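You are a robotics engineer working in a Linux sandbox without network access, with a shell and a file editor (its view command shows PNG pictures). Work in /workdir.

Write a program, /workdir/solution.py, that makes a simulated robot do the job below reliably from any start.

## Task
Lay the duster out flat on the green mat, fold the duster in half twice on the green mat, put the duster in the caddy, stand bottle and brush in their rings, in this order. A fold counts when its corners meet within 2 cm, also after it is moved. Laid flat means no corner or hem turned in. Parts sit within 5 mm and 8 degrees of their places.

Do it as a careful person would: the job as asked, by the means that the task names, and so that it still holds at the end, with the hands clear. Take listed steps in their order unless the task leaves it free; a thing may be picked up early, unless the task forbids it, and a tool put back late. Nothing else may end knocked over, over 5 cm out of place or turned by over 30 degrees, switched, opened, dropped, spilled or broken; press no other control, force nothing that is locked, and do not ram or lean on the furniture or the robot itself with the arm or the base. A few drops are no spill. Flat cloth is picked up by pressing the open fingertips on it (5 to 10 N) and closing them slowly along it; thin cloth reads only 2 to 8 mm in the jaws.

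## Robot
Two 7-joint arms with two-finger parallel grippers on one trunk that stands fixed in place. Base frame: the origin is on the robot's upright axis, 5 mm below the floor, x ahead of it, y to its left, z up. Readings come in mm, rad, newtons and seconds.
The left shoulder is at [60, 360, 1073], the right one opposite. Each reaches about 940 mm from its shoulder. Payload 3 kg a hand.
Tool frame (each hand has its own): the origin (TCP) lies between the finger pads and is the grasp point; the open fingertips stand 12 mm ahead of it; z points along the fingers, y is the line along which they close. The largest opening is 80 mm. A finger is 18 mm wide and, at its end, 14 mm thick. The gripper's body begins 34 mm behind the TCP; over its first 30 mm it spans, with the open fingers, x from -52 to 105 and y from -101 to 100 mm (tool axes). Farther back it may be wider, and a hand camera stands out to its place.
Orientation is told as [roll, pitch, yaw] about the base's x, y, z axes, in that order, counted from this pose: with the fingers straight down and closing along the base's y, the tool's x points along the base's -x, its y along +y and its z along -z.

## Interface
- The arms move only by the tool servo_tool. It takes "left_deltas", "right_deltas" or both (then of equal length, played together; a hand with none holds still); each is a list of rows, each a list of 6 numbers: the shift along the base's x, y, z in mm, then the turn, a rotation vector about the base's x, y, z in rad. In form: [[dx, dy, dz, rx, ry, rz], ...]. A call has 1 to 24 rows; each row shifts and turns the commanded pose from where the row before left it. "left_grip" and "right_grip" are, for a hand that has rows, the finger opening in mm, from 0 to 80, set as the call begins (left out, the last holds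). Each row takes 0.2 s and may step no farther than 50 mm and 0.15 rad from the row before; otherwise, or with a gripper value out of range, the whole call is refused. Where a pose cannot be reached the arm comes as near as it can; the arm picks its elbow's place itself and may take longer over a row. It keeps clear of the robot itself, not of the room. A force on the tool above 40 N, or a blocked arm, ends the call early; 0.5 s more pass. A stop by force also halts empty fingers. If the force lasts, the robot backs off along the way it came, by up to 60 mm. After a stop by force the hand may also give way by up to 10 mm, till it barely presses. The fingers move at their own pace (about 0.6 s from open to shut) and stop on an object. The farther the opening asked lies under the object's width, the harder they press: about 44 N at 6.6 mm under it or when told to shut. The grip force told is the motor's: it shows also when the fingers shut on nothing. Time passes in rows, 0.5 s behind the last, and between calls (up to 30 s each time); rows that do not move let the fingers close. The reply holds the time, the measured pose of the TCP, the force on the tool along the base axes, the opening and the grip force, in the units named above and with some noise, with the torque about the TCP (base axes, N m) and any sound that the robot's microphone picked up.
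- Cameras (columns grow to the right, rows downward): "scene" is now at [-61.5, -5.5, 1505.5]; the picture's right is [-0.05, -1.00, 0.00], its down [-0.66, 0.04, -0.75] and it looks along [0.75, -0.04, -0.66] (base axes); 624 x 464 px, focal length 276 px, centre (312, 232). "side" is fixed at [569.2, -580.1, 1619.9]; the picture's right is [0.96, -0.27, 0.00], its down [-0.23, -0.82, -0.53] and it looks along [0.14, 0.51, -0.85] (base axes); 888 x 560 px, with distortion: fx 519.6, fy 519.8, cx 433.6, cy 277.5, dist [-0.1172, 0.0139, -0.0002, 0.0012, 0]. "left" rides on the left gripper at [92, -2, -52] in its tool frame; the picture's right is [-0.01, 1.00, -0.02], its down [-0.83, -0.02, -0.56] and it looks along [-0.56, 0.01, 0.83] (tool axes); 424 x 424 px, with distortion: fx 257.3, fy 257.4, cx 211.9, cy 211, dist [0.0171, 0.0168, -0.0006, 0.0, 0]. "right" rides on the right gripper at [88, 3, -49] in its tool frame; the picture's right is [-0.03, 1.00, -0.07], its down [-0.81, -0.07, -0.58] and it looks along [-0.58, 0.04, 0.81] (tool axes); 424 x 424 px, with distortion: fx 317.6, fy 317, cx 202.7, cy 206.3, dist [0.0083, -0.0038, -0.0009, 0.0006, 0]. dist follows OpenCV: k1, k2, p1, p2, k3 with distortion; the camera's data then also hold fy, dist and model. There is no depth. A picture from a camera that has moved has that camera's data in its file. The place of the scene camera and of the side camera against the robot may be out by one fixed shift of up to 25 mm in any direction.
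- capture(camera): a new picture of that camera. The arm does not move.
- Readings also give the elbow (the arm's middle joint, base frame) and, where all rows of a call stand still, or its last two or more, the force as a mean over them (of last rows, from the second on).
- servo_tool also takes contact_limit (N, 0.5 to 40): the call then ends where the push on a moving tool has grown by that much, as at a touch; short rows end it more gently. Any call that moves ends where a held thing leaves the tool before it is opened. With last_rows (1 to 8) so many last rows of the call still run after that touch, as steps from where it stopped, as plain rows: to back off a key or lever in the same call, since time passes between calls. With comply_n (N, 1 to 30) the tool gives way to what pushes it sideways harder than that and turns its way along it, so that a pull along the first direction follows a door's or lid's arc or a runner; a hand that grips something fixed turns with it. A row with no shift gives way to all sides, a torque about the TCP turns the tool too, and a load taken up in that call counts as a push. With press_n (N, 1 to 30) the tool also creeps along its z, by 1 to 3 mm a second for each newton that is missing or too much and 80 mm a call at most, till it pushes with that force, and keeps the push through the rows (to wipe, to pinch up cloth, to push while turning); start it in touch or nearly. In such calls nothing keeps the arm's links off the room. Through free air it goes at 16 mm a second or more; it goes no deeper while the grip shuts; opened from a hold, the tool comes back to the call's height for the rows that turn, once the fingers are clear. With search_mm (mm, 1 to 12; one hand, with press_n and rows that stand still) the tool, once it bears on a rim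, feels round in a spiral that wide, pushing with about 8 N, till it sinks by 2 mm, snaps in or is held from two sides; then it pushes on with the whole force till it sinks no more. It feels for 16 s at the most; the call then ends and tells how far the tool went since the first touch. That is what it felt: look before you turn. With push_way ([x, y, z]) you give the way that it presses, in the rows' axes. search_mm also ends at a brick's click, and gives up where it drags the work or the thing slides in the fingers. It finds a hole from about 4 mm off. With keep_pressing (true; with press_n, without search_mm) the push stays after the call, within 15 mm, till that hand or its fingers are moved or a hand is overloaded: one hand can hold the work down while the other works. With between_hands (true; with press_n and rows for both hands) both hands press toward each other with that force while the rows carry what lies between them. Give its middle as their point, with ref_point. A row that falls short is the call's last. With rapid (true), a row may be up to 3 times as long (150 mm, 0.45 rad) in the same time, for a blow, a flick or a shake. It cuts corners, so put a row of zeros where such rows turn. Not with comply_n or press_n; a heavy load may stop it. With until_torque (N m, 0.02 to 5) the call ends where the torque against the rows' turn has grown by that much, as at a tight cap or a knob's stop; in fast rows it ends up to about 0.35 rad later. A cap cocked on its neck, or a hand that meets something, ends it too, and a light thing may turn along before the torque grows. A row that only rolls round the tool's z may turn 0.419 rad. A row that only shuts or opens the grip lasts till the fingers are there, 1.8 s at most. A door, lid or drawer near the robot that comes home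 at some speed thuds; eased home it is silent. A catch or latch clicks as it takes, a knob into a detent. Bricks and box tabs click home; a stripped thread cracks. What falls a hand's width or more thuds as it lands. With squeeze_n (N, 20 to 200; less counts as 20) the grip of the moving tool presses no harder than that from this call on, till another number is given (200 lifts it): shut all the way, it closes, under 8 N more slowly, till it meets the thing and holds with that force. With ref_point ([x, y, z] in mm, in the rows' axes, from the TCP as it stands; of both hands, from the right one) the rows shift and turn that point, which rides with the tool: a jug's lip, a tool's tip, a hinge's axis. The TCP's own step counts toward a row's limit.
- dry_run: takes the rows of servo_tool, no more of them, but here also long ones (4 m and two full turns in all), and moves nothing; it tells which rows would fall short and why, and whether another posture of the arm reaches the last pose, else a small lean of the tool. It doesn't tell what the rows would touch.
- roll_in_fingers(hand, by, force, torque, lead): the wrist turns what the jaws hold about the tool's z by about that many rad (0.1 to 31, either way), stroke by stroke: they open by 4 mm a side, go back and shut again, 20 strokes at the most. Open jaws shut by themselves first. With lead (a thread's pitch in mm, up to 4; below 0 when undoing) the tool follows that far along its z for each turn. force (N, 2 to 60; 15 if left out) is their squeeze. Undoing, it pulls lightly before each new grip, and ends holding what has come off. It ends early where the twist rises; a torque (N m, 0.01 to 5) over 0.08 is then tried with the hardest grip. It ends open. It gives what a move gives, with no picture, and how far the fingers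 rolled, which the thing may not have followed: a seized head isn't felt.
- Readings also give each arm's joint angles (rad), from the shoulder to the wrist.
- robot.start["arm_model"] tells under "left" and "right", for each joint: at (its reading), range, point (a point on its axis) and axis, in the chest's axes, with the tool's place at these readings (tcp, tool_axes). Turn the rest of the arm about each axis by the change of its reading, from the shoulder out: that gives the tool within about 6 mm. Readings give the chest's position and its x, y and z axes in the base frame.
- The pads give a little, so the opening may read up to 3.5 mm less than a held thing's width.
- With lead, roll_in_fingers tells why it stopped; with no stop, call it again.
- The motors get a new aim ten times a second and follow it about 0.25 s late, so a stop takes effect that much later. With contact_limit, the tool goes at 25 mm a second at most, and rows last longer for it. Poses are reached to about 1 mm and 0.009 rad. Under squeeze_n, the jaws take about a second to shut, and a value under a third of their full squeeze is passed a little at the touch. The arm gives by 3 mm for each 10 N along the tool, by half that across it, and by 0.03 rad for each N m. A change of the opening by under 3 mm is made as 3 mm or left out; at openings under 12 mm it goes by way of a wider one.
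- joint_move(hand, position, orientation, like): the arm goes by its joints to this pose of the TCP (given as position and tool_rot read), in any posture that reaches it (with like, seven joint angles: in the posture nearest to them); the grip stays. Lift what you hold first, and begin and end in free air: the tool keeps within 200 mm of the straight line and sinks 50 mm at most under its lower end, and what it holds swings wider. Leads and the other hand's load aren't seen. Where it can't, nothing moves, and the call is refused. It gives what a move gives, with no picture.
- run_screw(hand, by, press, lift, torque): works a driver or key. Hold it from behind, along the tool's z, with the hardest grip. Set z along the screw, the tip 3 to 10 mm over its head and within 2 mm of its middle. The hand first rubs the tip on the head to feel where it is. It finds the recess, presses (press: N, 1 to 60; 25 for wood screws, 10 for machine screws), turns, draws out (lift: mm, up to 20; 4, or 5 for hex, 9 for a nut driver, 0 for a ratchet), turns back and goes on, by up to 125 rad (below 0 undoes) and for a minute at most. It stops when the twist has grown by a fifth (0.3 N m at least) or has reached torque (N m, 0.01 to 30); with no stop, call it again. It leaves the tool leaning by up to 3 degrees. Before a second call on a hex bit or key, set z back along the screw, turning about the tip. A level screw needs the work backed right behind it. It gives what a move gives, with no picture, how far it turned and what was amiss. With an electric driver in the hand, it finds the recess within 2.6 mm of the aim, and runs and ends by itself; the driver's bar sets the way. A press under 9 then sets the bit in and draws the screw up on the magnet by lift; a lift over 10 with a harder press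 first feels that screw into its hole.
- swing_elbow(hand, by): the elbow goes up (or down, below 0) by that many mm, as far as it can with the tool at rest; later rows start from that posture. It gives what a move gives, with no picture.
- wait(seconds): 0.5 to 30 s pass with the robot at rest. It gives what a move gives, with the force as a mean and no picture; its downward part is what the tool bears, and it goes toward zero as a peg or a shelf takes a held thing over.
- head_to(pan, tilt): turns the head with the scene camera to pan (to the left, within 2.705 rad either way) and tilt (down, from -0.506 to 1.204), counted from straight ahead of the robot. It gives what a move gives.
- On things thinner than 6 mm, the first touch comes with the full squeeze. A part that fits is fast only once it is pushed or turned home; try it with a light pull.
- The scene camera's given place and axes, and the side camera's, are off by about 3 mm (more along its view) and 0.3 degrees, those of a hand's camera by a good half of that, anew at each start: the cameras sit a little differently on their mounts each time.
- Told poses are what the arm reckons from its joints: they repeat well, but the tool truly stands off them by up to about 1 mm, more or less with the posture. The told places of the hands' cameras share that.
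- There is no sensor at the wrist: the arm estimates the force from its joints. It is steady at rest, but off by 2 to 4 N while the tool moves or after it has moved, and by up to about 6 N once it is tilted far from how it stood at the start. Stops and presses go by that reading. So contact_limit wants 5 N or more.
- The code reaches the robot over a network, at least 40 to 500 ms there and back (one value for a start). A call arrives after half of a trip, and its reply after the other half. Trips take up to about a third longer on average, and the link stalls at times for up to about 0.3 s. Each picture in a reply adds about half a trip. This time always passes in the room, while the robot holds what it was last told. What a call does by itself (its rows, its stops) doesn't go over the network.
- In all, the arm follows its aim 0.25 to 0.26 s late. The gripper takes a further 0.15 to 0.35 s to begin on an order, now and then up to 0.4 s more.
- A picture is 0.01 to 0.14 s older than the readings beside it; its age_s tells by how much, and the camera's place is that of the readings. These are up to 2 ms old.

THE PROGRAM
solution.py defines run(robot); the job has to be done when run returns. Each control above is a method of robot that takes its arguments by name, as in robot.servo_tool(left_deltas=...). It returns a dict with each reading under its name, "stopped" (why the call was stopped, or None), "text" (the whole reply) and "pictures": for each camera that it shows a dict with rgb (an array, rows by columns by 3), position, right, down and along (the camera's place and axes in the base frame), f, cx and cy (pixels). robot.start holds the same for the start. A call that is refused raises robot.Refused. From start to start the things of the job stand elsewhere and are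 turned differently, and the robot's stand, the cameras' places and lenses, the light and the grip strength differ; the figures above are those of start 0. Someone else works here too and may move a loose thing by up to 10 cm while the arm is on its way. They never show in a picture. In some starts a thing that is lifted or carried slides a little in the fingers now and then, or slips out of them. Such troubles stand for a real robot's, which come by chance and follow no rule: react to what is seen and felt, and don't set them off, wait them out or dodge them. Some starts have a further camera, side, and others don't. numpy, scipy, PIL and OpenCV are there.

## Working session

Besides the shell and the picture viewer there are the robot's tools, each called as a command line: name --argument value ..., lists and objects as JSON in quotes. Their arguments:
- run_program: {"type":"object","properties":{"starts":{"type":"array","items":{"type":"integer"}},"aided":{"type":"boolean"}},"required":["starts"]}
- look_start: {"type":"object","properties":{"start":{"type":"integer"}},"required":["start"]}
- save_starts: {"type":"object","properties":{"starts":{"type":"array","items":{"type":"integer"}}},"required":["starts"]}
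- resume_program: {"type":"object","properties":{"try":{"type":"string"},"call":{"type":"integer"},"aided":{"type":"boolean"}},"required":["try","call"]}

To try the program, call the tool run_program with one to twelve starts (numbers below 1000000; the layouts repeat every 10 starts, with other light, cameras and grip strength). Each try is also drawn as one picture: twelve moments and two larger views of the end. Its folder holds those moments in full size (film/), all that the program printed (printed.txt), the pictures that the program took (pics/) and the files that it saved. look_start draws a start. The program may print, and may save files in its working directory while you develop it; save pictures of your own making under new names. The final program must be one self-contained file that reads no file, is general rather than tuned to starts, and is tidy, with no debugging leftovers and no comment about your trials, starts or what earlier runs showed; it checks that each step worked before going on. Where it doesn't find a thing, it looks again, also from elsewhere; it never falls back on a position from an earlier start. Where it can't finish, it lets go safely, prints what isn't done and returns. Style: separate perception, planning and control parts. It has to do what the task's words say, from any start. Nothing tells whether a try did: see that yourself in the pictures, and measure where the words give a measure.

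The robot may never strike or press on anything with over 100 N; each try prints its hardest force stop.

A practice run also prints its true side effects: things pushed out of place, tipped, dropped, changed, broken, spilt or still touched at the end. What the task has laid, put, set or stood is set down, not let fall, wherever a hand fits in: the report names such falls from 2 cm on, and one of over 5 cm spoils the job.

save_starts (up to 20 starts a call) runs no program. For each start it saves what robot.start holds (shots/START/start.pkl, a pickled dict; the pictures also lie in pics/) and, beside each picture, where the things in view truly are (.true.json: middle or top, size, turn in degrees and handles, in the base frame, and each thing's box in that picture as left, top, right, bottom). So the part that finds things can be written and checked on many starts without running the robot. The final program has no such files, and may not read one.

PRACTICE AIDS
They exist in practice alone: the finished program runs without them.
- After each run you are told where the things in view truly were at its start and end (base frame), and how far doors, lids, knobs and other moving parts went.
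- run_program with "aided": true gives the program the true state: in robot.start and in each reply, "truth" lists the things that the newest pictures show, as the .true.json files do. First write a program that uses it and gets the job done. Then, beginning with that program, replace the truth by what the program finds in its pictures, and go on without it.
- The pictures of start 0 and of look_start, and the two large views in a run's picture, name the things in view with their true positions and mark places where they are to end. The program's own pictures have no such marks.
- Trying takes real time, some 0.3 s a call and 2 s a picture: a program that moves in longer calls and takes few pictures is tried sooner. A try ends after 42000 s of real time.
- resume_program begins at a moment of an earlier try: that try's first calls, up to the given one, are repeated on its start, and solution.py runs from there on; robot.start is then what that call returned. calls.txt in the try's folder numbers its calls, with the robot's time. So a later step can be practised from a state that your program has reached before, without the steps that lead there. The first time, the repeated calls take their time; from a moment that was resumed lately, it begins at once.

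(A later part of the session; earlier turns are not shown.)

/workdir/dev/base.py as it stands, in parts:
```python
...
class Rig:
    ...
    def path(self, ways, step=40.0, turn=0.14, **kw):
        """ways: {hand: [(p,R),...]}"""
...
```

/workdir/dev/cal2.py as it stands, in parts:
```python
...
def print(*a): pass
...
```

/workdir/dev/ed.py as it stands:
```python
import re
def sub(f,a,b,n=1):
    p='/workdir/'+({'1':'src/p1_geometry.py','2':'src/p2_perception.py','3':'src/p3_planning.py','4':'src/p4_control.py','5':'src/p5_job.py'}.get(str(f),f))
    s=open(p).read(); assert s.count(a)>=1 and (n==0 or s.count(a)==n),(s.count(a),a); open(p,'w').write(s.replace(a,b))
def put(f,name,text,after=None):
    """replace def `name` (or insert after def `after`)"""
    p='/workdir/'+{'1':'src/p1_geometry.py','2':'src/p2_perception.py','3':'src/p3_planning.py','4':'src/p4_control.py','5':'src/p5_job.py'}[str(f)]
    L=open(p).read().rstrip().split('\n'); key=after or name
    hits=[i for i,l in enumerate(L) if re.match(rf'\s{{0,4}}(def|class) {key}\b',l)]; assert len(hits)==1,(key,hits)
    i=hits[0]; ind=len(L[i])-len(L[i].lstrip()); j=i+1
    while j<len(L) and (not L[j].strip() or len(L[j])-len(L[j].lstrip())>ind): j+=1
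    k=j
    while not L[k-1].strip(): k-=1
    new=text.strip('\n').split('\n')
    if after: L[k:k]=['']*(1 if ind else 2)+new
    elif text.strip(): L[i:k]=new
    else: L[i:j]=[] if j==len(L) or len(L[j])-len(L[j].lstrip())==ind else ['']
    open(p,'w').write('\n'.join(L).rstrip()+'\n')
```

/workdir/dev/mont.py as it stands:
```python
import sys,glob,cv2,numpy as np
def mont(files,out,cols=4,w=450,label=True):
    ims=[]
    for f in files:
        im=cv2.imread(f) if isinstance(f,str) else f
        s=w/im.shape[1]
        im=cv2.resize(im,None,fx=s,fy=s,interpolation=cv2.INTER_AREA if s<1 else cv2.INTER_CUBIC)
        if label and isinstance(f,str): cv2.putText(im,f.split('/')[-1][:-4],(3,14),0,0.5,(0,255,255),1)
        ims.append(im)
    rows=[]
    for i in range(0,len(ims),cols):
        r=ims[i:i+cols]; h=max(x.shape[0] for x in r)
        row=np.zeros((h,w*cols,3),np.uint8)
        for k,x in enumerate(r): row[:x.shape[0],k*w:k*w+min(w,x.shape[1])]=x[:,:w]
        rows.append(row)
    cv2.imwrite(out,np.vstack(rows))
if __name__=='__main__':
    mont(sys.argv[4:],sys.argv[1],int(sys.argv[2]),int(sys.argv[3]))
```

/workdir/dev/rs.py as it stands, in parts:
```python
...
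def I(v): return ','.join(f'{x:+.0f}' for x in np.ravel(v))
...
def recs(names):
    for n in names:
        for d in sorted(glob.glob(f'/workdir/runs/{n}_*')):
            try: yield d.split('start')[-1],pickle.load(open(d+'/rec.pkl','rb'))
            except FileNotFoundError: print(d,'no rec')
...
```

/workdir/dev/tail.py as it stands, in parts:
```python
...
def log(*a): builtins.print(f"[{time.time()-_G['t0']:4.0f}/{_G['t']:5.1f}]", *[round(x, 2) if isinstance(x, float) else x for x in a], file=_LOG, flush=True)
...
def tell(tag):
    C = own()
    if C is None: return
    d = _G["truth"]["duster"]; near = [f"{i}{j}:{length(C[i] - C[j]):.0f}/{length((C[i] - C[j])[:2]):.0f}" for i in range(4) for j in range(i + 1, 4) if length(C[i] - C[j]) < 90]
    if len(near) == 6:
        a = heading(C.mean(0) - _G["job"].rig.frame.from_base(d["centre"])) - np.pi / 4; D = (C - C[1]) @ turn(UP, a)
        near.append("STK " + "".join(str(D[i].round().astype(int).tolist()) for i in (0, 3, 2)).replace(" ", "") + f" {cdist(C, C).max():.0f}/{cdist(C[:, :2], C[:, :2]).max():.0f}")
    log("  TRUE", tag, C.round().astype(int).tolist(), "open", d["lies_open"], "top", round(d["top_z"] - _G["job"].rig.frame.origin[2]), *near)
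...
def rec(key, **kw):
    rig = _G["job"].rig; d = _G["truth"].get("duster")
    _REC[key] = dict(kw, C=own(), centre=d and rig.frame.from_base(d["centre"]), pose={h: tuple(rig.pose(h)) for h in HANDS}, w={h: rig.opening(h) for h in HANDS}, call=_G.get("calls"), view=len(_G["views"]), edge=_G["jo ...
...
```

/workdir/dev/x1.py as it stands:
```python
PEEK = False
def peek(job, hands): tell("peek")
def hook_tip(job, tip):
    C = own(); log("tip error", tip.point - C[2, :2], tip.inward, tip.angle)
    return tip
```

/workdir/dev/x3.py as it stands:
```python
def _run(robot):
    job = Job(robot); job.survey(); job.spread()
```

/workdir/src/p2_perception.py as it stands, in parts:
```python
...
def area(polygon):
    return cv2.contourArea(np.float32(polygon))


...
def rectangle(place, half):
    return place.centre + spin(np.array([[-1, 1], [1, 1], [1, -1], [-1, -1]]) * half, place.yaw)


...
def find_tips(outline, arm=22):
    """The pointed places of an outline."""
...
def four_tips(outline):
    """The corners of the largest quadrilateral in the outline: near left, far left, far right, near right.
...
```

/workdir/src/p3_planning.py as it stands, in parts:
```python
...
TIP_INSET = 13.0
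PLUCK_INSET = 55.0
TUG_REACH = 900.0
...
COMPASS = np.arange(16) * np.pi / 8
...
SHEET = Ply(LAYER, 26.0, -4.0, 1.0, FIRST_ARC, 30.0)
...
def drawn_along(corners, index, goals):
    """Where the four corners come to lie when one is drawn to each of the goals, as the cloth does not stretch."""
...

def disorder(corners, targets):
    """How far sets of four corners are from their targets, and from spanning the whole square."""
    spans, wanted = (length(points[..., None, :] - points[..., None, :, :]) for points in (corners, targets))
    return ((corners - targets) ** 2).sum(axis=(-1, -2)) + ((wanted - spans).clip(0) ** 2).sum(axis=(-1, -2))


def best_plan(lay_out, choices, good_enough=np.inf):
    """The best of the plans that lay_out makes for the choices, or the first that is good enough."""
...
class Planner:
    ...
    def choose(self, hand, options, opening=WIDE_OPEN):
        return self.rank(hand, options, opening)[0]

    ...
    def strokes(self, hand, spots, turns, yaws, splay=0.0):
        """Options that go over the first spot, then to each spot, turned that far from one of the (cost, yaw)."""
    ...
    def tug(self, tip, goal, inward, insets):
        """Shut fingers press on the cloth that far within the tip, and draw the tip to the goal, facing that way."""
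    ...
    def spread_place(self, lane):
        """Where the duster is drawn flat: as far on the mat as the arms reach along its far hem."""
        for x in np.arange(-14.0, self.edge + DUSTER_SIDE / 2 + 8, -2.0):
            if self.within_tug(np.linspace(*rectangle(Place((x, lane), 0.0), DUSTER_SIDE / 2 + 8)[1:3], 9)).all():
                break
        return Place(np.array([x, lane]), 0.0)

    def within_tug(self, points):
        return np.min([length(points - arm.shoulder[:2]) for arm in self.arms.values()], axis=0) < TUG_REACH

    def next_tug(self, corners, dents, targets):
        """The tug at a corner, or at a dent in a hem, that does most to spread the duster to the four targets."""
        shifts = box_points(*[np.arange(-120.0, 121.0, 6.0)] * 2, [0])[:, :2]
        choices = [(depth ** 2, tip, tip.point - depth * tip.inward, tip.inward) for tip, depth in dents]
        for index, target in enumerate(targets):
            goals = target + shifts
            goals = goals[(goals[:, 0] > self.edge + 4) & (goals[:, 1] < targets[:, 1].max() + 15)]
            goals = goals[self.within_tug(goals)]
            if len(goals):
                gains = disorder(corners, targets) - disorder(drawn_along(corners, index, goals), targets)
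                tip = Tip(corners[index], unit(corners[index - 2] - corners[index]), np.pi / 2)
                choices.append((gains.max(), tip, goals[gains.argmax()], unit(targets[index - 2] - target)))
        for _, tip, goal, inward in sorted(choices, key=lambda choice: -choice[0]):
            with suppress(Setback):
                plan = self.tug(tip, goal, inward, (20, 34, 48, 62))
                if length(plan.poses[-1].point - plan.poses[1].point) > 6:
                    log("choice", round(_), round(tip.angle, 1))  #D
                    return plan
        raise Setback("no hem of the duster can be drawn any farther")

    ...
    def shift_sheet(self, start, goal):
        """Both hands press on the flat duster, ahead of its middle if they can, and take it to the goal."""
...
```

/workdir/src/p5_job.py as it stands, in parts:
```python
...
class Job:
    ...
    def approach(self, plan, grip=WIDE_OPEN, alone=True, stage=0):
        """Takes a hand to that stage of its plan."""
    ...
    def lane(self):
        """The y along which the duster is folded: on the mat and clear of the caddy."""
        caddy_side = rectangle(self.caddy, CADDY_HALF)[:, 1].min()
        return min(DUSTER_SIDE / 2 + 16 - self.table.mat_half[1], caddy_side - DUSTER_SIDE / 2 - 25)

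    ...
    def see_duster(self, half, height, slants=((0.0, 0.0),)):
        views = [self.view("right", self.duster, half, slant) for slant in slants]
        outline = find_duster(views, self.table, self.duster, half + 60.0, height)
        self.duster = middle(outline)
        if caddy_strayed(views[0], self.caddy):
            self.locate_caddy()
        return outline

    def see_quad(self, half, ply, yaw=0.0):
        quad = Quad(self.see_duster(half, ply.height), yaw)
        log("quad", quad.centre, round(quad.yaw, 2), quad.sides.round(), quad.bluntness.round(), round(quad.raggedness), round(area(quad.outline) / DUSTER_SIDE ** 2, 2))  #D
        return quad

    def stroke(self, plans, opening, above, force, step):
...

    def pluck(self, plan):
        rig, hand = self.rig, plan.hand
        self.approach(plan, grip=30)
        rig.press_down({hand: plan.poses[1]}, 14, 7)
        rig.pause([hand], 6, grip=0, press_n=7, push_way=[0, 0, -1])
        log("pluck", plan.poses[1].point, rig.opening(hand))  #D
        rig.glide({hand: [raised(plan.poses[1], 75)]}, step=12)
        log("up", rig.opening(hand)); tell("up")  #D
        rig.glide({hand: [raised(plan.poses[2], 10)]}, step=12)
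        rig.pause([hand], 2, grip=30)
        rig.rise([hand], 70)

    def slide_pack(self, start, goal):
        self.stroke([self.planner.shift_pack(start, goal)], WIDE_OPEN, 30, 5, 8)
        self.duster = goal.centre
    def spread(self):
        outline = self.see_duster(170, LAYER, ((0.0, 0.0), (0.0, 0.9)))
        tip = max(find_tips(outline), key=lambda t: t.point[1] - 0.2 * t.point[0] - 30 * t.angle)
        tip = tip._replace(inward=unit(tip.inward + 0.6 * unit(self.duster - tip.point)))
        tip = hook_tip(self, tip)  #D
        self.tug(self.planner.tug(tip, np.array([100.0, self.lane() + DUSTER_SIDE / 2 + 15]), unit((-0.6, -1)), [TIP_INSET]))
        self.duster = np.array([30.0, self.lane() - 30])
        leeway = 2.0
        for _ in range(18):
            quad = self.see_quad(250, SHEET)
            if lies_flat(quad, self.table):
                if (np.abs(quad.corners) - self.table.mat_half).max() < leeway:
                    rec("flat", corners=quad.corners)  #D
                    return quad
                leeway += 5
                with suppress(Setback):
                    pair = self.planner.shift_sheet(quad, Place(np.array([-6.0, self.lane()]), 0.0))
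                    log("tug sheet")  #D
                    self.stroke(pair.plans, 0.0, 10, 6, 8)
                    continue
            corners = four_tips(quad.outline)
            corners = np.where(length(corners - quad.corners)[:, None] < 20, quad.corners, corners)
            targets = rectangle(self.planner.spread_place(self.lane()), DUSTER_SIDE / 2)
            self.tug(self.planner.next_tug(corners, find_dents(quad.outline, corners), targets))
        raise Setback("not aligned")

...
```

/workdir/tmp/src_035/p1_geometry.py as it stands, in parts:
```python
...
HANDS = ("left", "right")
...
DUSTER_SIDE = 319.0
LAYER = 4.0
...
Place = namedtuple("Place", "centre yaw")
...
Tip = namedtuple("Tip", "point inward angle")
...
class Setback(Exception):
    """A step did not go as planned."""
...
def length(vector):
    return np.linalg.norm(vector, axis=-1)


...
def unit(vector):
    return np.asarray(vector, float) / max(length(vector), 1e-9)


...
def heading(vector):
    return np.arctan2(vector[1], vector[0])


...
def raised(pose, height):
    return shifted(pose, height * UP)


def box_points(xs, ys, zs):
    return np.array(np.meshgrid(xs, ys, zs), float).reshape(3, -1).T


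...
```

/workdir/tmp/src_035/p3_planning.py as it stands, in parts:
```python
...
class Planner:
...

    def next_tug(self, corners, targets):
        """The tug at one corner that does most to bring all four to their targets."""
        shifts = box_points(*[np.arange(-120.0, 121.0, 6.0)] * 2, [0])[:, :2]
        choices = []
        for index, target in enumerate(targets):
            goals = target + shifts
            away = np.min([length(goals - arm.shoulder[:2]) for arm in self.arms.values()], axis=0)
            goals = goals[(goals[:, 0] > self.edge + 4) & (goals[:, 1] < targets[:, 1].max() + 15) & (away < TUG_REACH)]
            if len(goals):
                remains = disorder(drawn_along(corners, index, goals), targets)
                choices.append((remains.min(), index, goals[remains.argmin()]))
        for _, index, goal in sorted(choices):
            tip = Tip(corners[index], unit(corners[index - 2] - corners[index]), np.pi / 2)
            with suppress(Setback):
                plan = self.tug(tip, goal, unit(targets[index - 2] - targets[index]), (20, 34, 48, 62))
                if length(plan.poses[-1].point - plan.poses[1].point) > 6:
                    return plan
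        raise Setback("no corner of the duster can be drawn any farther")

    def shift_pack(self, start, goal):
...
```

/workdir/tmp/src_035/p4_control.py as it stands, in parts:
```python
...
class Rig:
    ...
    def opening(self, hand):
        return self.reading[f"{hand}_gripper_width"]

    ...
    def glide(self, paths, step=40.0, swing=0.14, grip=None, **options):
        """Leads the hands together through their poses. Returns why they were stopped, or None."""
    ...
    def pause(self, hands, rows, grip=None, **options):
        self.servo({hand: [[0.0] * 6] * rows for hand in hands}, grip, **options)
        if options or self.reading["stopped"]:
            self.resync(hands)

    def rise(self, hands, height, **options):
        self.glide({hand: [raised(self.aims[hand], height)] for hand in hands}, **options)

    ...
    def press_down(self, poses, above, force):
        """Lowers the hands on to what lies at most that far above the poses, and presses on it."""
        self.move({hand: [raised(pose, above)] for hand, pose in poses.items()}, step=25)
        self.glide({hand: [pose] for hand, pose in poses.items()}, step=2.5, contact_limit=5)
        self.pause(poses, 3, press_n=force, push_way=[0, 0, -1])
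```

run_program --starts '[60,65,67]' --aided true

```text
start 60: the program ran to its end; ended at 220 s after 110 calls; force stops 0; side effects: none; picture: runs/038_start60/film.png
truly, at the start (base frame, mm): duster middle [757.0, -393.0, 763.0], its own corners [[747.0, -414.0, 747.0], [868.0, -434.0, 748.0], [732.0, -291.0, 749.0], [609.0, -460.0, 749.0]], 36% lying open; green mat top [772.0, -140.0, 745.0], turned -85.0 degrees; caddy top [666.0, 158.0, 749.0], turned -84.0 degrees; caddy middle [706.0, 162.0, 765.0], turned -84.0 degrees; shelf cleaner bottle middle [794.0, 369.0, 816.0], turned -98.0 degrees; round shelf brush middle [667.0, 312.0, 793.0], turned -75.0 degrees
truly, at the end (base frame, mm): duster middle [739.0, -189.0, 749.0], its own corners [[597.0, -355.0, 748.0], [873.0, -334.0, 748.0], [881.0, -29.0, 750.0], [571.0, -46.0, 750.0]], 92% lying open; green mat top [772.0, -140.0, 745.0], turned -85.0 degrees; caddy top [666.0, 158.0, 749.0], turned -84.0 degrees; caddy middle [706.0, 162.0, 765.0], turned -84.0 degrees; shelf cleaner bottle middle [794.0, 369.0, 816.0], turned -98.0 degrees; round shelf brush middle [667.0, 312.0, 793.0], turned -75.0 degrees
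truly, parts that move: ceiling light switch turns from -7 (shut) to 7 (open) degrees: 7 at the start, 7 to 7 on the way, 7 at the end; shelf light switch turns from -7 (shut) to 7 (open) degrees: 7 at the start, 7 to 7 on the way, 7 at the end

start 65: the program ran to its end; ended at 180 s after 86 calls; force stops 0; side effects: none; picture: runs/038_start65/film.png
truly, at the start (base frame, mm): duster middle [831.0, -393.0, 756.0], its own corners [[811.0, -406.0, 739.0], [896.0, -488.0, 739.0], [844.0, -273.0, 741.0], [685.0, -360.0, 741.0]], 33% lying open; green mat top [770.0, -208.0, 736.0], turned -89.0 degrees; caddy top [757.0, 81.0, 740.0], turned -79.0 degrees; caddy middle [796.0, 88.0, 756.0], turned -79.0 degrees; shelf cleaner bottle middle [813.0, 277.0, 807.0], turned -110.0 degrees; round shelf brush middle [689.0, 265.0, 784.0], turned -75.0 degrees
truly, at the end (base frame, mm): duster middle [748.0, -267.0, 740.0], its own corners [[627.0, -385.0, 739.0], [907.0, -417.0, 739.0], [901.0, -106.0, 741.0], [591.0, -116.0, 742.0]], 95% lying open; green mat top [770.0, -208.0, 736.0], turned -89.0 degrees; caddy top [757.0, 81.0, 740.0], turned -79.0 degrees; caddy middle [796.0, 88.0, 756.0], turned -79.0 degrees; shelf cleaner bottle middle [813.0, 277.0, 807.0], turned -110.0 degrees; round shelf brush middle [689.0, 265.0, 784.0], turned -75.0 degrees
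truly, parts that move: ceiling light switch turns from -7 (shut) to 7 (open) degrees: 7 at the start, 7 to 7 on the way, 7 at the end; shelf light switch turns from -7 (shut) to 7 (open) degrees: 7 at the start, 7 to 7 on the way, 7 at the end

start 67: the program ran to its end; ended at 141 s after 71 calls; force stops 0; side effects: none; picture: runs/038_start67/film.png
truly, at the start (base frame, mm): duster middle [817.0, -388.0, 759.0], its own corners [[807.0, -412.0, 742.0], [927.0, -447.0, 742.0], [790.0, -278.0, 744.0], [664.0, -430.0, 744.0]], 35% lying open; green mat top [762.0, -110.0, 740.0], turned -84.0 degrees; caddy top [655.0, 175.0, 743.0], turned -81.0 degrees; caddy middle [694.0, 181.0, 759.0], turned -81.0 degrees; shelf cleaner bottle middle [783.0, 353.0, 810.0], turned -99.0 degrees; round shelf brush middle [634.0, 378.0, 787.0], turned -112.0 degrees
truly, at the end (base frame, mm): duster middle [737.0, -140.0, 743.0], its own corners [[623.0, -326.0, 742.0], [923.0, -248.0, 742.0], [852.0, 43.0, 746.0], [552.0, -19.0, 744.0]], 97% lying open; green mat top [762.0, -110.0, 740.0], turned -84.0 degrees; caddy top [655.0, 175.0, 743.0], turned -81.0 degrees; caddy middle [694.0, 181.0, 759.0], turned -81.0 degrees; shelf cleaner bottle middle [783.0, 353.0, 810.0], turned -99.0 degrees; round shelf brush middle [634.0, 378.0, 787.0], turned -112.0 degrees
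```

```bash
cd /workdir && for s in 60 65 67; do echo $s; grep -E "quad|tug|pluck| up|FLAT|Trace" runs/038_start$s/log.txt | cut -c13-130 | head -24; done; python dev/mont.py tmp/m.png 4 380 runs/038_start60/v0{3,6,7}.png runs/038_start60/v11.png runs/038_start65/v0{3,6,7}.png runs/038_start65/v11.png
```

```text
60
 tug right [ -41. -156.] [ 86. 125.] 0.7
 quad [ 23.2 -46.7] 0.31 [290. 306. 241. 299.] [ 3. 22. 16. 12.] 13 0.76
 tug right [ -45. -223.] [-127. -223.] 0.0
 quad [  1.  -58.5] 0.1 [272. 314. 273. 301.] [ 2. 11.  7.  5.] 14 0.82
 tug right [-120.   52.] [-175.   98.] 0.0
 quad [-25.5 -36.4] 0.11 [308. 319. 280. 320.] [ 6. 10.  3.  7.] 14 0.92
 tug right [-139. -198.] [-175. -187.] 0.0
 quad [-40.5 -39.9] -0.0 [311. 321. 276. 314.] [3. 9. 5. 2.] 14 0.92
 pluck [  54.2 -154.    16. ] 0.0
 up 0.0
   TRUE up [[-192, -192, 3], [74, -197, 3], [123, 102, 5], [-188, 108, 5]] open 0.89 top 20
 quad [-43.4 -43.5] -0.03 [312. 320. 264. 316.] [ 3. 10.  6.  3.] 13 0.9
 tug right [  65. -187.] [ 111. -187.] 0.4
 quad [-28.  -52.1] 0.09 [294. 318. 287. 322.] [ 4. 11.  4. 12.] 22 0.93
 tug right [-143. -210.] [-175. -199.] 0.0
 quad [-36.3 -52.2] 0.01 [300. 323. 287. 312.] [ 3. 10.  1.  7.] 13 0.92
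 tug right [  90. -194.] [ 116. -193.] 0.4
 quad [-26.5 -59.1] 0.08 [295. 319. 292. 319.] [ 2.  9.  3. 12.] 20 0.93
 tug right [-146. -216.] [-175. -205.] 0.0
 quad [-33.8 -59.7] 0.0 [305. 324. 285. 310.] [ 2. 10.  1.  7.] 10 0.92
 tug right [-169.   77.] [-181.  104.] 0.0
65
 tug right [ 75. -80.] [ 88. 128.] 0.4
 quad [ 64.4 -83.2] -0.9 [312. 186. 215. 328.] [25. 13.  4.  5.] 17 0.6
 tug right [-79. -83.] [-187.   76.] 0.0
 quad [-11.7 -35.3] 0.21 [316. 303. 304. 307.] [ 1.  1.  6. 32.] 24 0.92
 tug right [ -80. -182.] [-151. -203.] 0.0
 quad [-43.9 -59.2] 0.03 [297. 307. 298. 308.] [ 0.  1.  6. 24.] 19 0.9
 tug right [-147. -202.] [-187. -209.] 0.0
 quad [-65.5 -73.9] -0.07 [293. 306. 302. 308.] [ 1.  2.  5. 26.] 19 0.9
 pluck [  35.3 -191.3   16. ] 1.7
 up 1.1
   TRUE up [[-173, -173, 2], [62, -246, 2], [103, 56, 4], [-199, 86, 6]] open 0.89 top 18
 quad [-63.8 -77.9] -0.09 [305. 297. 288. 312.] [ 3.  6.  6. 31.] 23 0.88
 tug right [  49. -219.] [  89. -227.] 0.2
 quad [-48.  -85.6] -0.02 [307. 307. 305. 306.] [ 3.  2.  1. 32.] 24 0.92
 tug right [86. 47.] [109.  92.] 0.6
 quad [-25.1 -56. ] 0.02 [315. 316. 305. 305.] [ 0.  3.  1. 22.] 16 0.94
 FLAT
67
 tug right [  18. -182.] [ 72. 126.] 0.6
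 quad [ 52.4 -95.1] 0.66 [331. 313. 239. 308.] [ 7. 13. 11. 14.] 12 0.83
 tug right [-130.  -81.] [-191.   50.] 0.0
 quad [ -7.5 -49.6] 0.25 [318. 312. 321. 309.] [ 0. 13.  8. 15.] 11 0.97
 tug right [-182.   50.] [-185.   86.] 0.0
 quad [-21.6 -36.2] 0.14 [316. 311. 319. 309.] [ 1.  4.  5. 12.] 9 0.97
 tug right [-183.   82.] [-185.   98.] 0.0
 quad [-28.1 -30.1] 0.1 [318. 309. 316. 312.] [1. 3. 5. 4.] 7 0.97
 pluck [  98.7 -132.9   20. ] 0.0
 up 0.0
   TRUE up [[-160, -202, 2], [146, -155, 2], [105, 142, 6], [-200, 110, 4]] open 0.97 top 12
 quad [-25.1 -27.4] 0.13 [317. 299. 316. 316.] [2. 2. 3. 3.] 7 0.96
 FLAT[ WARN:0@0.086] global loadsave.cpp:275 findDecoder imread_('runs/038_start65/v11.png'): can't open/read file: check file path/integrity
Traceback (most recent call last):
  File "/workdir/dev/mont.py", line 18, in <module>
    mont(sys.argv[4:],sys.argv[1],int(sys.argv[2]),int(sys.argv[3]))
    ~~~~^^^^^^^^^^^^^^^^^^^^^^^^^^^^^^^^^^^^^^^^^^^^^^^^^^^^^^^^^^^^
  File "/workdir/dev/mont.py", line 6, in mont
    s=w/im.shape[1]
        ^^^^^^^^
AttributeError: 'NoneType' object has no attribute 'shape'
```

View /workdir/tmp/m.png

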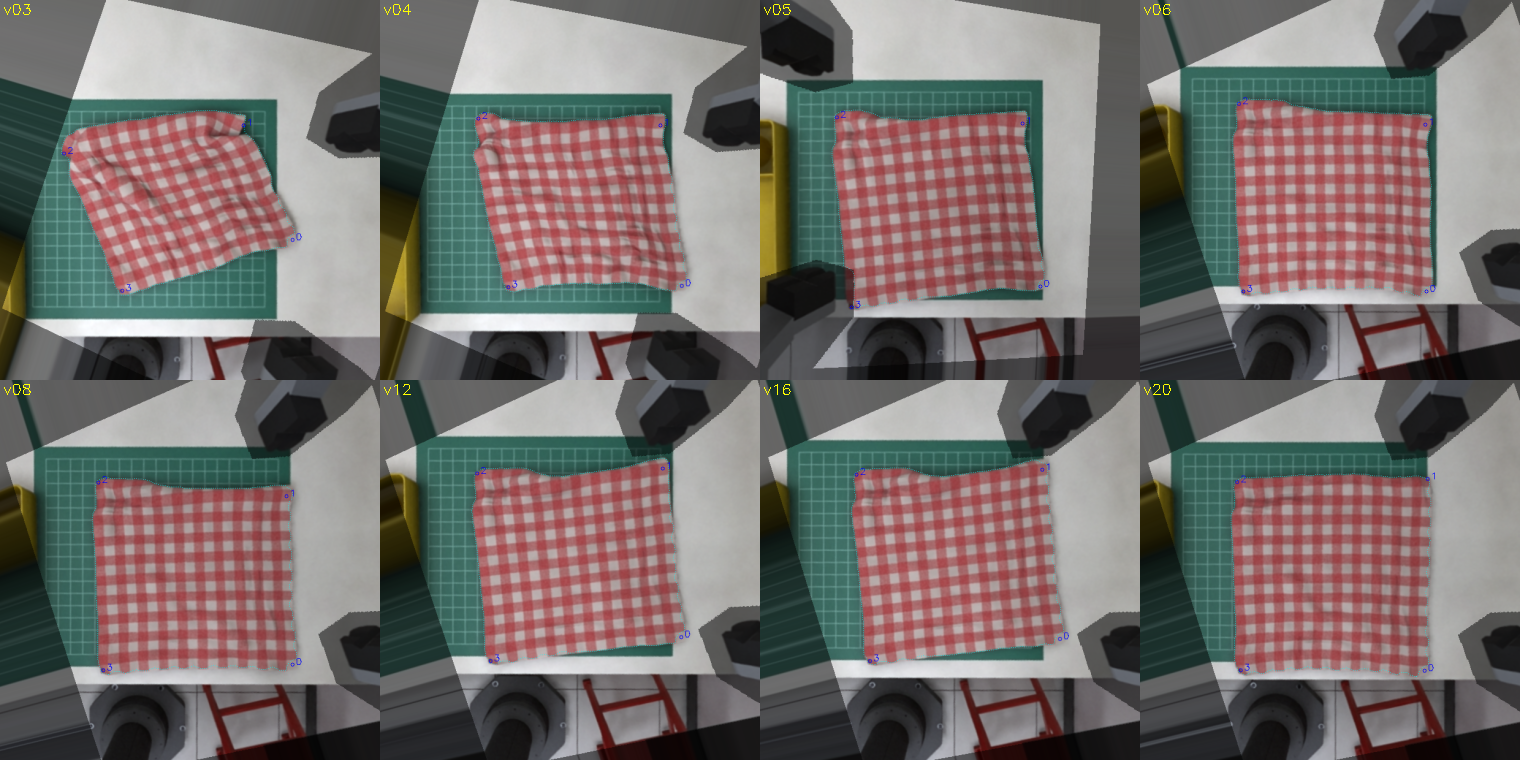

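```bash
cd /workdir && python dev/mont.py tmp/m.png 4 380 runs/038_start65/v0{1,3,4,5,6,9}.png runs/037_start65/v0{3,4}.png; grep -E "quad|tug" runs/037_start65/log.txt | cut -c13-130 | head -12; python - <<'E'
import sys; sys.path.insert(0,'/workdir/dev')
from rs import *
for s,r in recs(['034','035','036','037']):
    if 'flat' in r:
        C=r['flat']['C']; print(s, I(np.linalg.norm(C-np.roll(C,1,0),axis=1)), I(np.linalg.norm(C[[3,2,1,0],:2]-r['flat']['corners'],axis=1)),end=' | ')
E
```

```text
 tug right [ 75. -81.] [ 88. 129.] 0.4
 quad [ 61.9 -80.4] 0.66 [326. 316. 189. 216.] [ 5. 24. 13.  3.] 18 0.61
 tug right [-81. -76.] [-187.   65.] 0.0
 quad [ -9.1 -44.1] 0.23 [317. 303. 306. 301.] [ 0.  0.  9. 31.] 24 0.92
 tug right [ -70. -191.] [-145. -214.] 0.0
 quad [-42.7 -68.7] 0.05 [293. 305. 298. 308.] [ 1.  0.  7. 24.] 18 0.89
 tug right [-148. -209.] [-187. -220.] 0.0
 quad [-65.4 -85.1] -0.05 [294. 305. 302. 305.] [ 1.  1.  6. 26.] 20 0.89
 tug right [  62. -226.] [ 106. -220.] 0.3
 quad [-50.  -90.8] 0.04 [299. 308. 310. 306.] [ 3.  2.  3. 31.] 24 0.91
 tug right [71. 48.] [104.  93.] 0.5
 quad [-24.7 -57.1] 0.04 [310. 313. 303. 302.] [ 0.  4.  2. 19.] 15 0.93
/workdir/runs/034_start43 no rec
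/workdir/runs/034_start45 no rec
/workdir/runs/034_start46 no rec
/workdir/runs/034_start48 no rec
/workdir/runs/034_start52 no rec
/workdir/runs/035_start45 no rec
/workdir/runs/035_start48 no rec
/workdir/runs/035_start50 no rec
/workdir/runs/035_start51 no rec
/workdir/runs/035_start52 no rec
/workdir/runs/035_start53 no rec
/workdir/runs/035_start54 no rec
/workdir/runs/035_start56 no rec
/workdir/runs/035_start57 no rec
/workdir/runs/035_start59 no rec
61 +316,+312,+306,+310 +5,+4,+7,+6 | 63 +318,+316,+310,+315 +4,+4,+5,+3 | 64 +314,+294,+311,+297 +13,+7,+10,+11 | 65 +305,+303,+309,+308 +10,+4,+9,+10 | 66 +314,+312,+314,+289 +10,+3,+7,+4 | 67 +315,+310,+312,+312 +2,+8,+8,+4 | 68 +314,+310,+307,+305 +11,+5,+10,+6 | 72 +308,+303,+311,+312 +4,+5,+3,+12 | 79 +307,+310,+315,+307 +9,+13,+13,+4 | 
```

View /workdir/tmp/m.png

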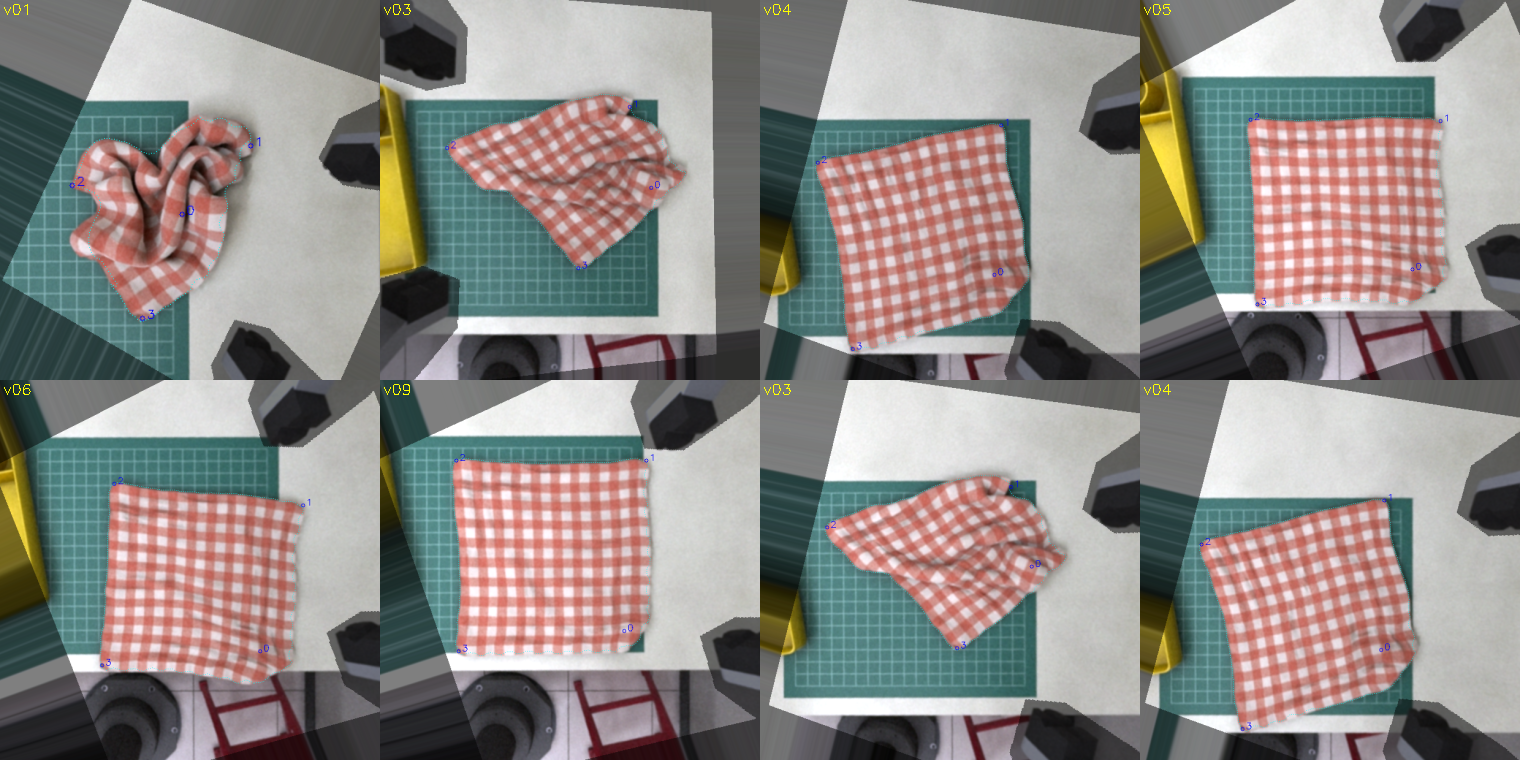

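```bash
cd /workdir && ls runs | head -30 | tr '\n' ' '; for r in $(ls -d runs/00[2-9]_* | awk -F_ '!s[$1]++'); do echo "== $r"; grep -n -A7 "def pinch" $r/solution.py | cut -c1-170 | md5sum | cut -c1-6; grep -ih "pinch" ${r%_*}_*/printed.txt ${r%_*}_*/log.txt 2>/dev/null | cut -c1-150 | head -5; done; grep -n -A12 "def pinch" $(ls -d runs/007_* | head -1)/solution.py | cut -c1-190
```

```text
002_start0 003_start0 003_start1 003_start2 003_start4 003_start6 003_start8 004_start8 005_start8 006_start1 006_start10 006_start11 006_start12 006_start17 006_start18 006_start2 006_start21 006_start22 006_start6 006_start7 006_start8 007_start0 007_start1 007_start11 007_start12 007_start17 007_start18 007_start2 007_start5 007_start6 == runs/002_start0
d41d8c
== runs/003_start0
1c9f34
== runs/004_start8
a5ae11
== runs/005_start8
a5ae11
== runs/006_start1
a5ae11
== runs/007_start0
a5ae11
== runs/008_start18
a5ae11
== runs/009_start18
a5ae11
160:def pinch(g, goals, zt, opening=40, slow=True, hover=90):
161-    hs = list(goals)
162-    travel(g, {h: ([p[0], p[1], zt + hover], R) for h, (p, R) in goals.items()}, **{h + "_grip": opening for h in hs})
163-    g.path({h: [([p[0], p[1], zt + 28], R)] for h, (p, R) in goals.items()})
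164-    g.path({h: [([p[0], p[1], zt + 5], R)] for h, (p, R) in goals.items()}, step=4, contact_limit=6)
165-    both_still(g, hs, 3, press_n=7); brief(g, hs, "pressed")
166-    if slow: both_still(g, hs, 2, grip=0, press_n=7)
167-    else: both_still(g, hs, 2, grip=0)
168-    brief(g, hs, "shut")
169-
170-def cam_pose(g, h, eye, target, yaw):
171-    """tool pose that puts the hand camera at eye, looking at target"""
172-    pic = g.robot.start["pictures"].get(h) if h not in g.__dict__.setdefault("mount", {}) else None
```

```bash
cd /workdir && for r in 003 004 005 006 007 008 009 010 011 012; do echo "== $r"; grep -h "pinch(" $(ls -d runs/${r}_* | head -1)/solution.py | grep -v "^def" | cut -c1-150 | head -3; grep -h "shut" runs/${r}_*/printed.txt runs/${r}_*/log.txt 2>/dev/null | cut -c1-170 | head -4; done
```

```text
== 003
    pinch(g, {"right": (p, reach_rot("right", p, y))}, zt)
    pinch(g, goals, zt)
[   38s/17.4] shut: right p=[736.5, -302.7, 761.6] F=[0.9, -0.3, 7.0] w=7.0 gf=17.8 
[  102s/40.2] shut: left p=[633.4, 19.2, 762.4] F=[2.4, 2.9, 6.5] w=5.1 gf=44.4 | right p=[546.4, -131.4, 749.0] F=[-2.1, -5.3, 5.2] w=0.0 gf=33.6 
[   23s/13.8] shut: right p=[772.1, -182.5, 758.5] F=[-0.8, 2.2, 6.3] w=3.7 gf=35.9 
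[   87s/40.8] shut: left p=[601.8, 158.6, 757.0] F=[0.0, -0.3, 7.3] w=3.2 gf=35.7 | right p=[543.9, -115.6, 720.2] F=[0.8, 1.8, 0.6] w=0.0 gf=24.8 
== 004
    pinch(g, goals, zt)
[   38s/93.1] shut: left p=[580.8, 27.3, 757.6] F=[1.4, 1.9, 6.4] w=3.7 gf=22.3 | right p=[596.4, -239.7, 757.8] F=[-1.4, -0.2, 7.2] w=3.2 gf=22.8 
== 005
    pinch(g, goals, zt)
    pinch(g, {"right": (p, reach_rot("right", p, y))}, zt, opening=50)
[   16s/90.1] shut: left p=[579.1, 21.5, 757.6] F=[2.1, -1.6, 7.4] w=4.4 gf=23.0 | right p=[593.3, -233.7, 758.1] F=[0.1, 2.2, 7.2] w=4.6 gf=22.6 
[   78s/122.0] shut: right p=[673.2, -257.5, 761.9] F=[0.7, 1.3, 5.9] w=11.3 gf=23.3 
== 006
    pinch(g, {"right": (p, reach_rot("right", p, y))}, zt)
    pinch(g, goals, zt, opening=36)
[   21s/13.7] shut: right p=[770.9, -180.4, 758.1] F=[0.1, 1.8, 6.2] w=3.7 gf=35.5 
[   24s/13.3] shut: right p=[735.2, -300.1, 761.1] F=[3.0, 1.3, 7.0] w=5.5 gf=22.7 
[   20s/12.6] shut: right p=[772.8, -180.5, 756.6] F=[2.7, 2.6, 7.0] w=3.8 gf=35.8 
[  109s/67.6] shut: left p=[604.5, 132.6, 758.1] F=[-5.0, -0.6, 3.9] w=2.3 gf=36.3 | right p=[643.9, -155.1, 759.3] F=[1.1, -1.5, 9.0] w=2.5 gf=35.8 
== 007
    pinch(g, {"right": (p, reach_rot("right", p, y))}, zt)
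    pinch(g, goals, zt, opening=36)
    pinch(g, {"right": (p, reach_rot("right", p, y))}, zt)
[   25s/18.4] shut: right p=[734.8, -301.2, 761.3] F=[-1.9, -0.8, 7.2] w=3.8 gf=10.7 
[   16s/15.6] shut: right p=[771.3, -180.1, 758.2] F=[-0.2, 2.2, 7.4] w=3.6 gf=36.5 
[   77s/64.8] shut: left p=[558.7, 88.1, 757.3] F=[-0.5, 1.1, 7.1] w=4.1 gf=36.3 | right p=[634.8, -180.1, 758.3] F=[0.0, 0.9, 6.3] w=2.4 gf=36.3 
[   16s/13.7] shut: right p=[771.9, -180.4, 756.4] F=[0.8, 3.3, 7.4] w=3.6 gf=36.1 
== 008
    pinch(g, {"right": (p, reach_rot("right", p, y))}, zt)
    pinch(g, goals, zt, opening=36)
    pinch(g, {"right": (p, reach_rot("right", p, y))}, zt)
[   25s/104.2] shut: right p=[657.9, 47.9, 761.1] F=[0.7, 0.8, 7.0] w=7.6 gf=3.6 
== 009
    pinch(g, {"right": (p, reach_rot("right", p, y))}, zt)
    pinch(g, goals, zt, opening=36)
    pinch(g, {"right": (p, reach_rot("right", p, y))}, zt)
[   19s/101.1] shut: right p=[659.4, 41.6, 762.3] F=[0.0, 0.4, 6.7] w=7.6 gf=26.8 
== 010
    pinch(g, {"right": (p, reach_rot("right", p, y))}, zt)
    pinch(g, goals, zt, opening=36)
    pinch(g, {"right": (p, reach_rot("right", p, y))}, zt)
[   27s/145.8] shut: left p=[629.9, -83.5, 862.8] F=[0.4, 0.1, 0.1] w=0.0 gf=24.1 
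== 011
    pinch(g, {"right": (p, reach_rot("right", p, y))}, zt)
    pinch(g, goals, zt, opening=36)
    pinch(g, {"right": (p, reach_rot("right", p, y))}, zt)
[   27s/136.5] shut: left p=[686.3, -185.9, 770.2] F=[-0.4, 2.0, 8.9] w=16.4 gf=29.7 
== 012
    pinch(g, {"right": (p, reach_rot("right", p, y))}, zt)
    pinch(g, goals, zt, opening=36)
    pinch(g, {"right": (p, reach_rot("right", p, y))}, zt)
[   25s/136.4] shut: left p=[679.6, -124.5, 768.4] F=[0.7, 0.1, 6.6] w=16.0 gf=29.6 
```

```bash
cd /workdir && cat > tmp/t.py <<'E'
import glob,re
for f in sorted(glob.glob('/workdir/runs/03[567]_*/log.txt')):
    L=open(f).read().split('\n'); k=[i for i,l in enumerate(L) if '] hems' in l]
    if not k: continue
    q=[i for i in range(k[0]) if '] quad' in L[i]]
    print(f.split('/')[-2][1:].replace('start',''), len(q)-2, L[q[-2]].split(']',2)[2], re.search('open.*',L[q[-2]-1]).group())
E
python tmp/t.py; python dev/mont.py tmp/m.png 4 380 $(for s in 037_start66 037_start64 037_start72 037_start65; do n=$(grep -B12 '] hems' runs/$s/log.txt | grep -o 'TRUE v[0-9]*' | tail -2 | head -1 | cut -c7-); printf "runs/$s/v%02d.png " $n; done)
```

```text
35_45 6  0.02 [309. 318. 322. 314.] [2. 8. 3. 4.] 6 0.98 open 0.97 top 21
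35_48 6  0.03 [318. 315. 317. 312.] [ 1.  1.  4. 12.] 9 0.98 open 0.98 top 10
35_50 5  -0.01 [311. 311. 319. 321.] [ 2.  1.  6. 14.] 12 0.98 open 0.98 top 17
35_51 5  0.07 [320. 321. 308. 313.] [2. 4. 5. 2.] 5 0.98 open 0.98 top 14
35_52 5  0.0 [316. 317. 313. 320.] [ 1.  3.  7. 19.] 13 0.98 open 0.99 top 15
35_53 5  0.03 [320. 320. 316. 313.] [ 3.  4.  3. 10.] 7 0.99 open 1.0 top 11
35_54 5  0.06 [320. 314. 316. 316.] [ 2.  1.  4. 11.] 9 0.99 open 0.99 top 8
35_56 7  0.09 [314. 320. 314. 315.] [ 2.  1.  6. 11.] 9 0.98 open 0.99 top 8
35_57 5  0.07 [308. 320. 326. 313.] [3. 1. 5. 1.] 12 0.99 open 0.97 top 7
35_59 8  0.04 [321. 315. 310. 318.] [4. 6. 4. 8.] 8 0.98 open 0.99 top 8
36_61 5  0.05 [317. 315. 315. 314.] [ 3.  0.  4. 10.] 8 0.98 open 0.99 top 9
36_62 5  0.01 [313. 315. 316. 321.] [10.  2.  5. 14.] 11 0.98 open 0.98 top 15
36_63 5  0.0 [317. 311. 312. 321.] [ 3.  1.  1. 16.] 12 0.98 open 1.0 top 9
36_64 3  0.01 [321. 312. 319. 317.] [ 1.  3.  7. 11.] 9 0.99 open 0.99 top 13
36_65 7  -0.0 [318. 303. 309. 315.] [ 2.  2.  1. 15.] 11 0.95 open 0.99 top 6
36_67 5  0.07 [320. 320. 316. 316.] [5. 5. 1. 3.] 4 0.99 open 0.99 top 12
36_68 5  0.06 [322. 318. 311. 319.] [4. 5. 2. 2.] 5 0.99 open 0.98 top 16
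36_69 4  0.05 [320. 312. 320. 314.] [1. 5. 6. 3.] 9 0.99 open 0.97 top 6
37_61 3  0.05 [315. 308. 319. 317.] [2. 1. 4. 7.] 9 0.98 open 0.98 top 9
37_63 6  0.02 [317. 317. 314. 314.] [ 3.  4.  8. 10.] 7 0.98 open 0.99 top 9
37_64 3  0.03 [311. 317. 312. 319.] [ 3.  2.  4. 20.] 14 0.97 open 0.94 top 18
37_65 10  -0.05 [314. 316. 305. 308.] [ 0.  2.  3. 13.] 10 0.96 open 0.96 top 8
37_66 5  0.03 [302. 316. 320. 316.] [2. 2. 6. 3.] 7 0.97 open 0.97 top 23
37_67 4  0.03 [318. 315. 321. 319.] [0. 5. 4. 5.] 6 1.0 open 0.99 top 10
37_68 3  0.04 [320. 312. 321. 316.] [3. 3. 5. 7.] 8 0.99 open 0.97 top 16
37_72 6  0.03 [317. 308. 306. 316.] [1. 2. 2. 8.] 7 0.96 open 0.98 top 7
37_79 3  0.03 [327. 324. 324. 312.] [2. 7. 7. 5.] 7 1.02 open 0.99 top 15
```

View /workdir/tmp/m.png

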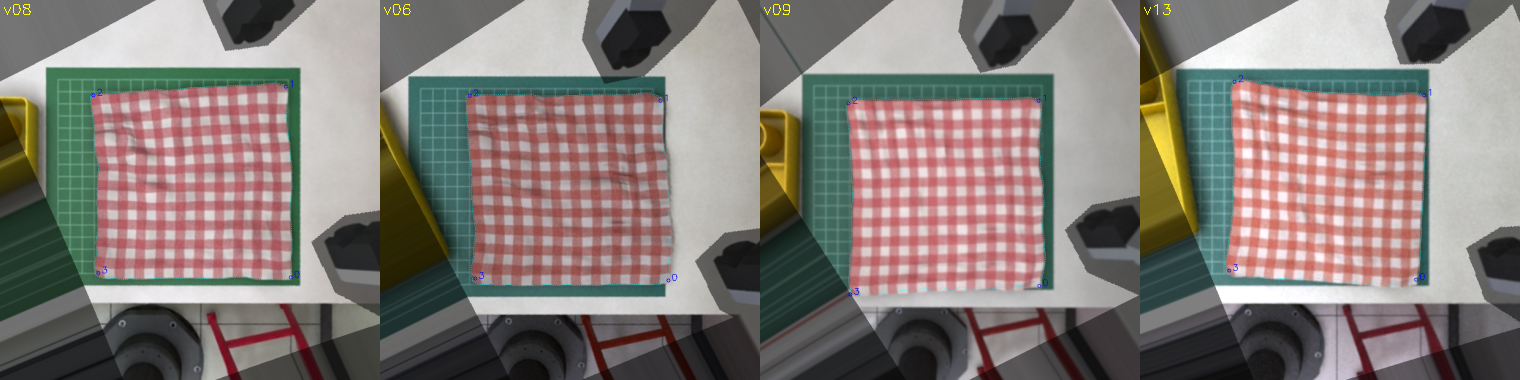

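```bash
cd /workdir && cat > tmp/e.py <<'E'
exec(open('/workdir/dev/ed.py').read())
put(2,'find_dents','')
put(2,'lies_flat','''
def lies_flat(quad, table, slack):
    """Whether the outline is the whole square, but for that share. A pale corner does not show beside the mat."""
    unseen = length((np.abs(quad.corners) - table.mat_half + 7).clip(0))
    diagonals = length(quad.corners[:2] - quad.corners[2:])
    return (min(quad.sides.min() / DUSTER_SIDE, area(quad.outline) / DUSTER_SIDE ** 2) > 1 - slack
            and np.ptp(diagonals) < 28 and (quad.bluntness < (unseen + 7).clip(14, 24)).all() and quad.raggedness < 17)
''')
put(3,'next_tug','''
    def next_tug(self, corners, targets):
        """The tug at a corner that does most to spread the duster to the four targets."""
        shifts = box_points(*[np.arange(-120.0, 121.0, 6.0)] * 2, [0])[:, :2]
        choices = []
        for index, target in enumerate(targets):
            goals = target + shifts
            goals = goals[(goals[:, 0] > self.edge + 4) & (goals[:, 1] < targets[:, 1].max() + 15)]
            goals = goals[self.within_tug(goals) & (length(goals - corners[index]) > 8)]
            if len(goals):
                gains = disorder(corners, targets) - disorder(drawn_along(corners, index, goals), targets)
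                choices.append((gains.max(), index, goals[gains.argmax()]))
        for _, index, goal in sorted(choices, key=lambda choice: -choice[0]):
            with suppress(Setback):
                plan = self.tug(corner_tip(corners, index), goal, corner_tip(targets, index).inward, (20, 34, 48, 62))
                if length(plan.poses[-1].point - plan.poses[1].point) > 6:
                    return plan
        raise Setback("no corner of the duster can be drawn any farther")
''')
put(3,'pluck','''
    def pluck(self, corners, targets):
        """The fingers pinch the cloth up behind the corner that falls shortest, and lay it down farther in."""
        tip = corner_tip(corners, shortfalls(corners, targets).sum(axis=1).argmax())
        spots = tip.point + np.outer((PLUCK_INSET, PLUCK_INSET + 50), tip.inward)
        yaws = [(0.25 * np.sin(yaw) ** 2, heading(tip.inward) + yaw) for yaw in COMPASS]

        def lay_out(hand):
            options = self.strokes(hand, spots, (0.0, 0.0), yaws)
            return self.choose(hand, [(cost + 8 * abs(poses[1].axes[2, 1]), poses) for cost, poses in options])

        return best_plan(lay_out, HANDS[::-1], 0.9)
''')
put(3,'disorder','''
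def shortfalls(corners, targets):
    """How much closer each two of the corners lie than their targets do."""
    spans, wanted = (length(points[..., None, :] - points[..., None, :, :]) for points in (corners, targets))
    return (wanted - spans).clip(0)


def disorder(corners, targets):
    """How far sets of four corners are from their targets, and from spanning the whole square."""
    return ((corners - targets) ** 2).sum(axis=(-1, -2)) + (shortfalls(corners, targets) ** 2).sum(axis=(-1, -2))


def corner_tip(corners, index):
    return Tip(corners[index], unit(corners[index - 2] - corners[index]), np.pi / 2)
''')
sub(3,"PLUCK_INSET = 55.0","PLUCK_INSET = 62.0")
put(5,'pluck','''
    def pluck(self, plan):
        """Lifts the cloth close to a corner, so that a tuck under it falls open."""
        rig, hand = self.rig, plan.hand
        self.approach(plan, grip=56)
        rig.press_down({hand: plan.poses[1]}, 14, 7)
        rig.pause([hand], 6, grip=0, press_n=7, push_way=[0, 0, -1])
        log("pluck", plan.poses[1].point, rig.opening(hand), plan.poses[1].axes[2])  #D
        rig.glide({hand: [raised(plan.poses[1], 95)]}, step=12)
        log("up", rig.opening(hand)); tell("up")  #D
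        rig.glide({hand: [raised(plan.poses[2], 16)]}, step=12)
        rig.pause([hand], 2, grip=40)
        rig.rise([hand], 70)
''')
put(5,'spread','''
    def draw_out(self):
        """Draws the heap on to the mat by the corner that sticks out towards it."""
        outline = self.see_duster(170, LAYER, ((0.0, 0.0), (0.0, 0.9)))
        tip = max(find_tips(outline), key=lambda tip: tip.point[1] - 0.2 * tip.point[0] - 30 * tip.angle)
        tip = tip._replace(inward=unit(tip.inward + 0.6 * unit(self.duster - tip.point)))
        tip = hook_tip(self, tip)  #D
        goal = np.array([100.0, self.lane() + DUSTER_SIDE / 2 + 15])
        self.tug(self.planner.tug(tip, goal, unit((-0.6, -1)), [TIP_INSET]))
        self.duster = np.array([30.0, self.lane() - 30])

    def spread(self):
        """Tugs at the corners until the duster lies flat, and slides it on to the mat."""
        self.draw_out()
        leeway, tugs = -3.0, 0
        for count in range(36):
            quad = self.see_quad(250, SHEET)
            if lies_flat(quad, self.table, min(0.03 + 0.002 * count, 0.07)):
                if (np.abs(quad.corners) - self.table.mat_half).max() < leeway:
                    rec("flat", corners=quad.corners)  #D
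                    return quad
                leeway, tugs = leeway + 4, 0
                with suppress(Setback):
                    pair = self.planner.shift_sheet(quad, Place(np.array([-6.0, self.lane()]), 0.0))
                    log("tug sheet")  #D
                    self.stroke(pair.plans, 0.0, 10, 6, 8)
                    continue
            corners = four_tips(quad.outline)
            corners = np.where(length(corners - quad.corners)[:, None] < 20, quad.corners, corners)
            targets = rectangle(self.planner.spread_place(self.lane()), DUSTER_SIDE / 2)
            tugs += 1
            if tugs % 7:
                self.tug(self.planner.next_tug(corners, targets))
            else:
                self.pluck(self.planner.pluck(corners, targets))
        raise Setback("the duster does not come flat")
''')
E
python tmp/e.py; python dev/build.py dev/x1.py dev/x3.py
```

```text
1510 lines
```

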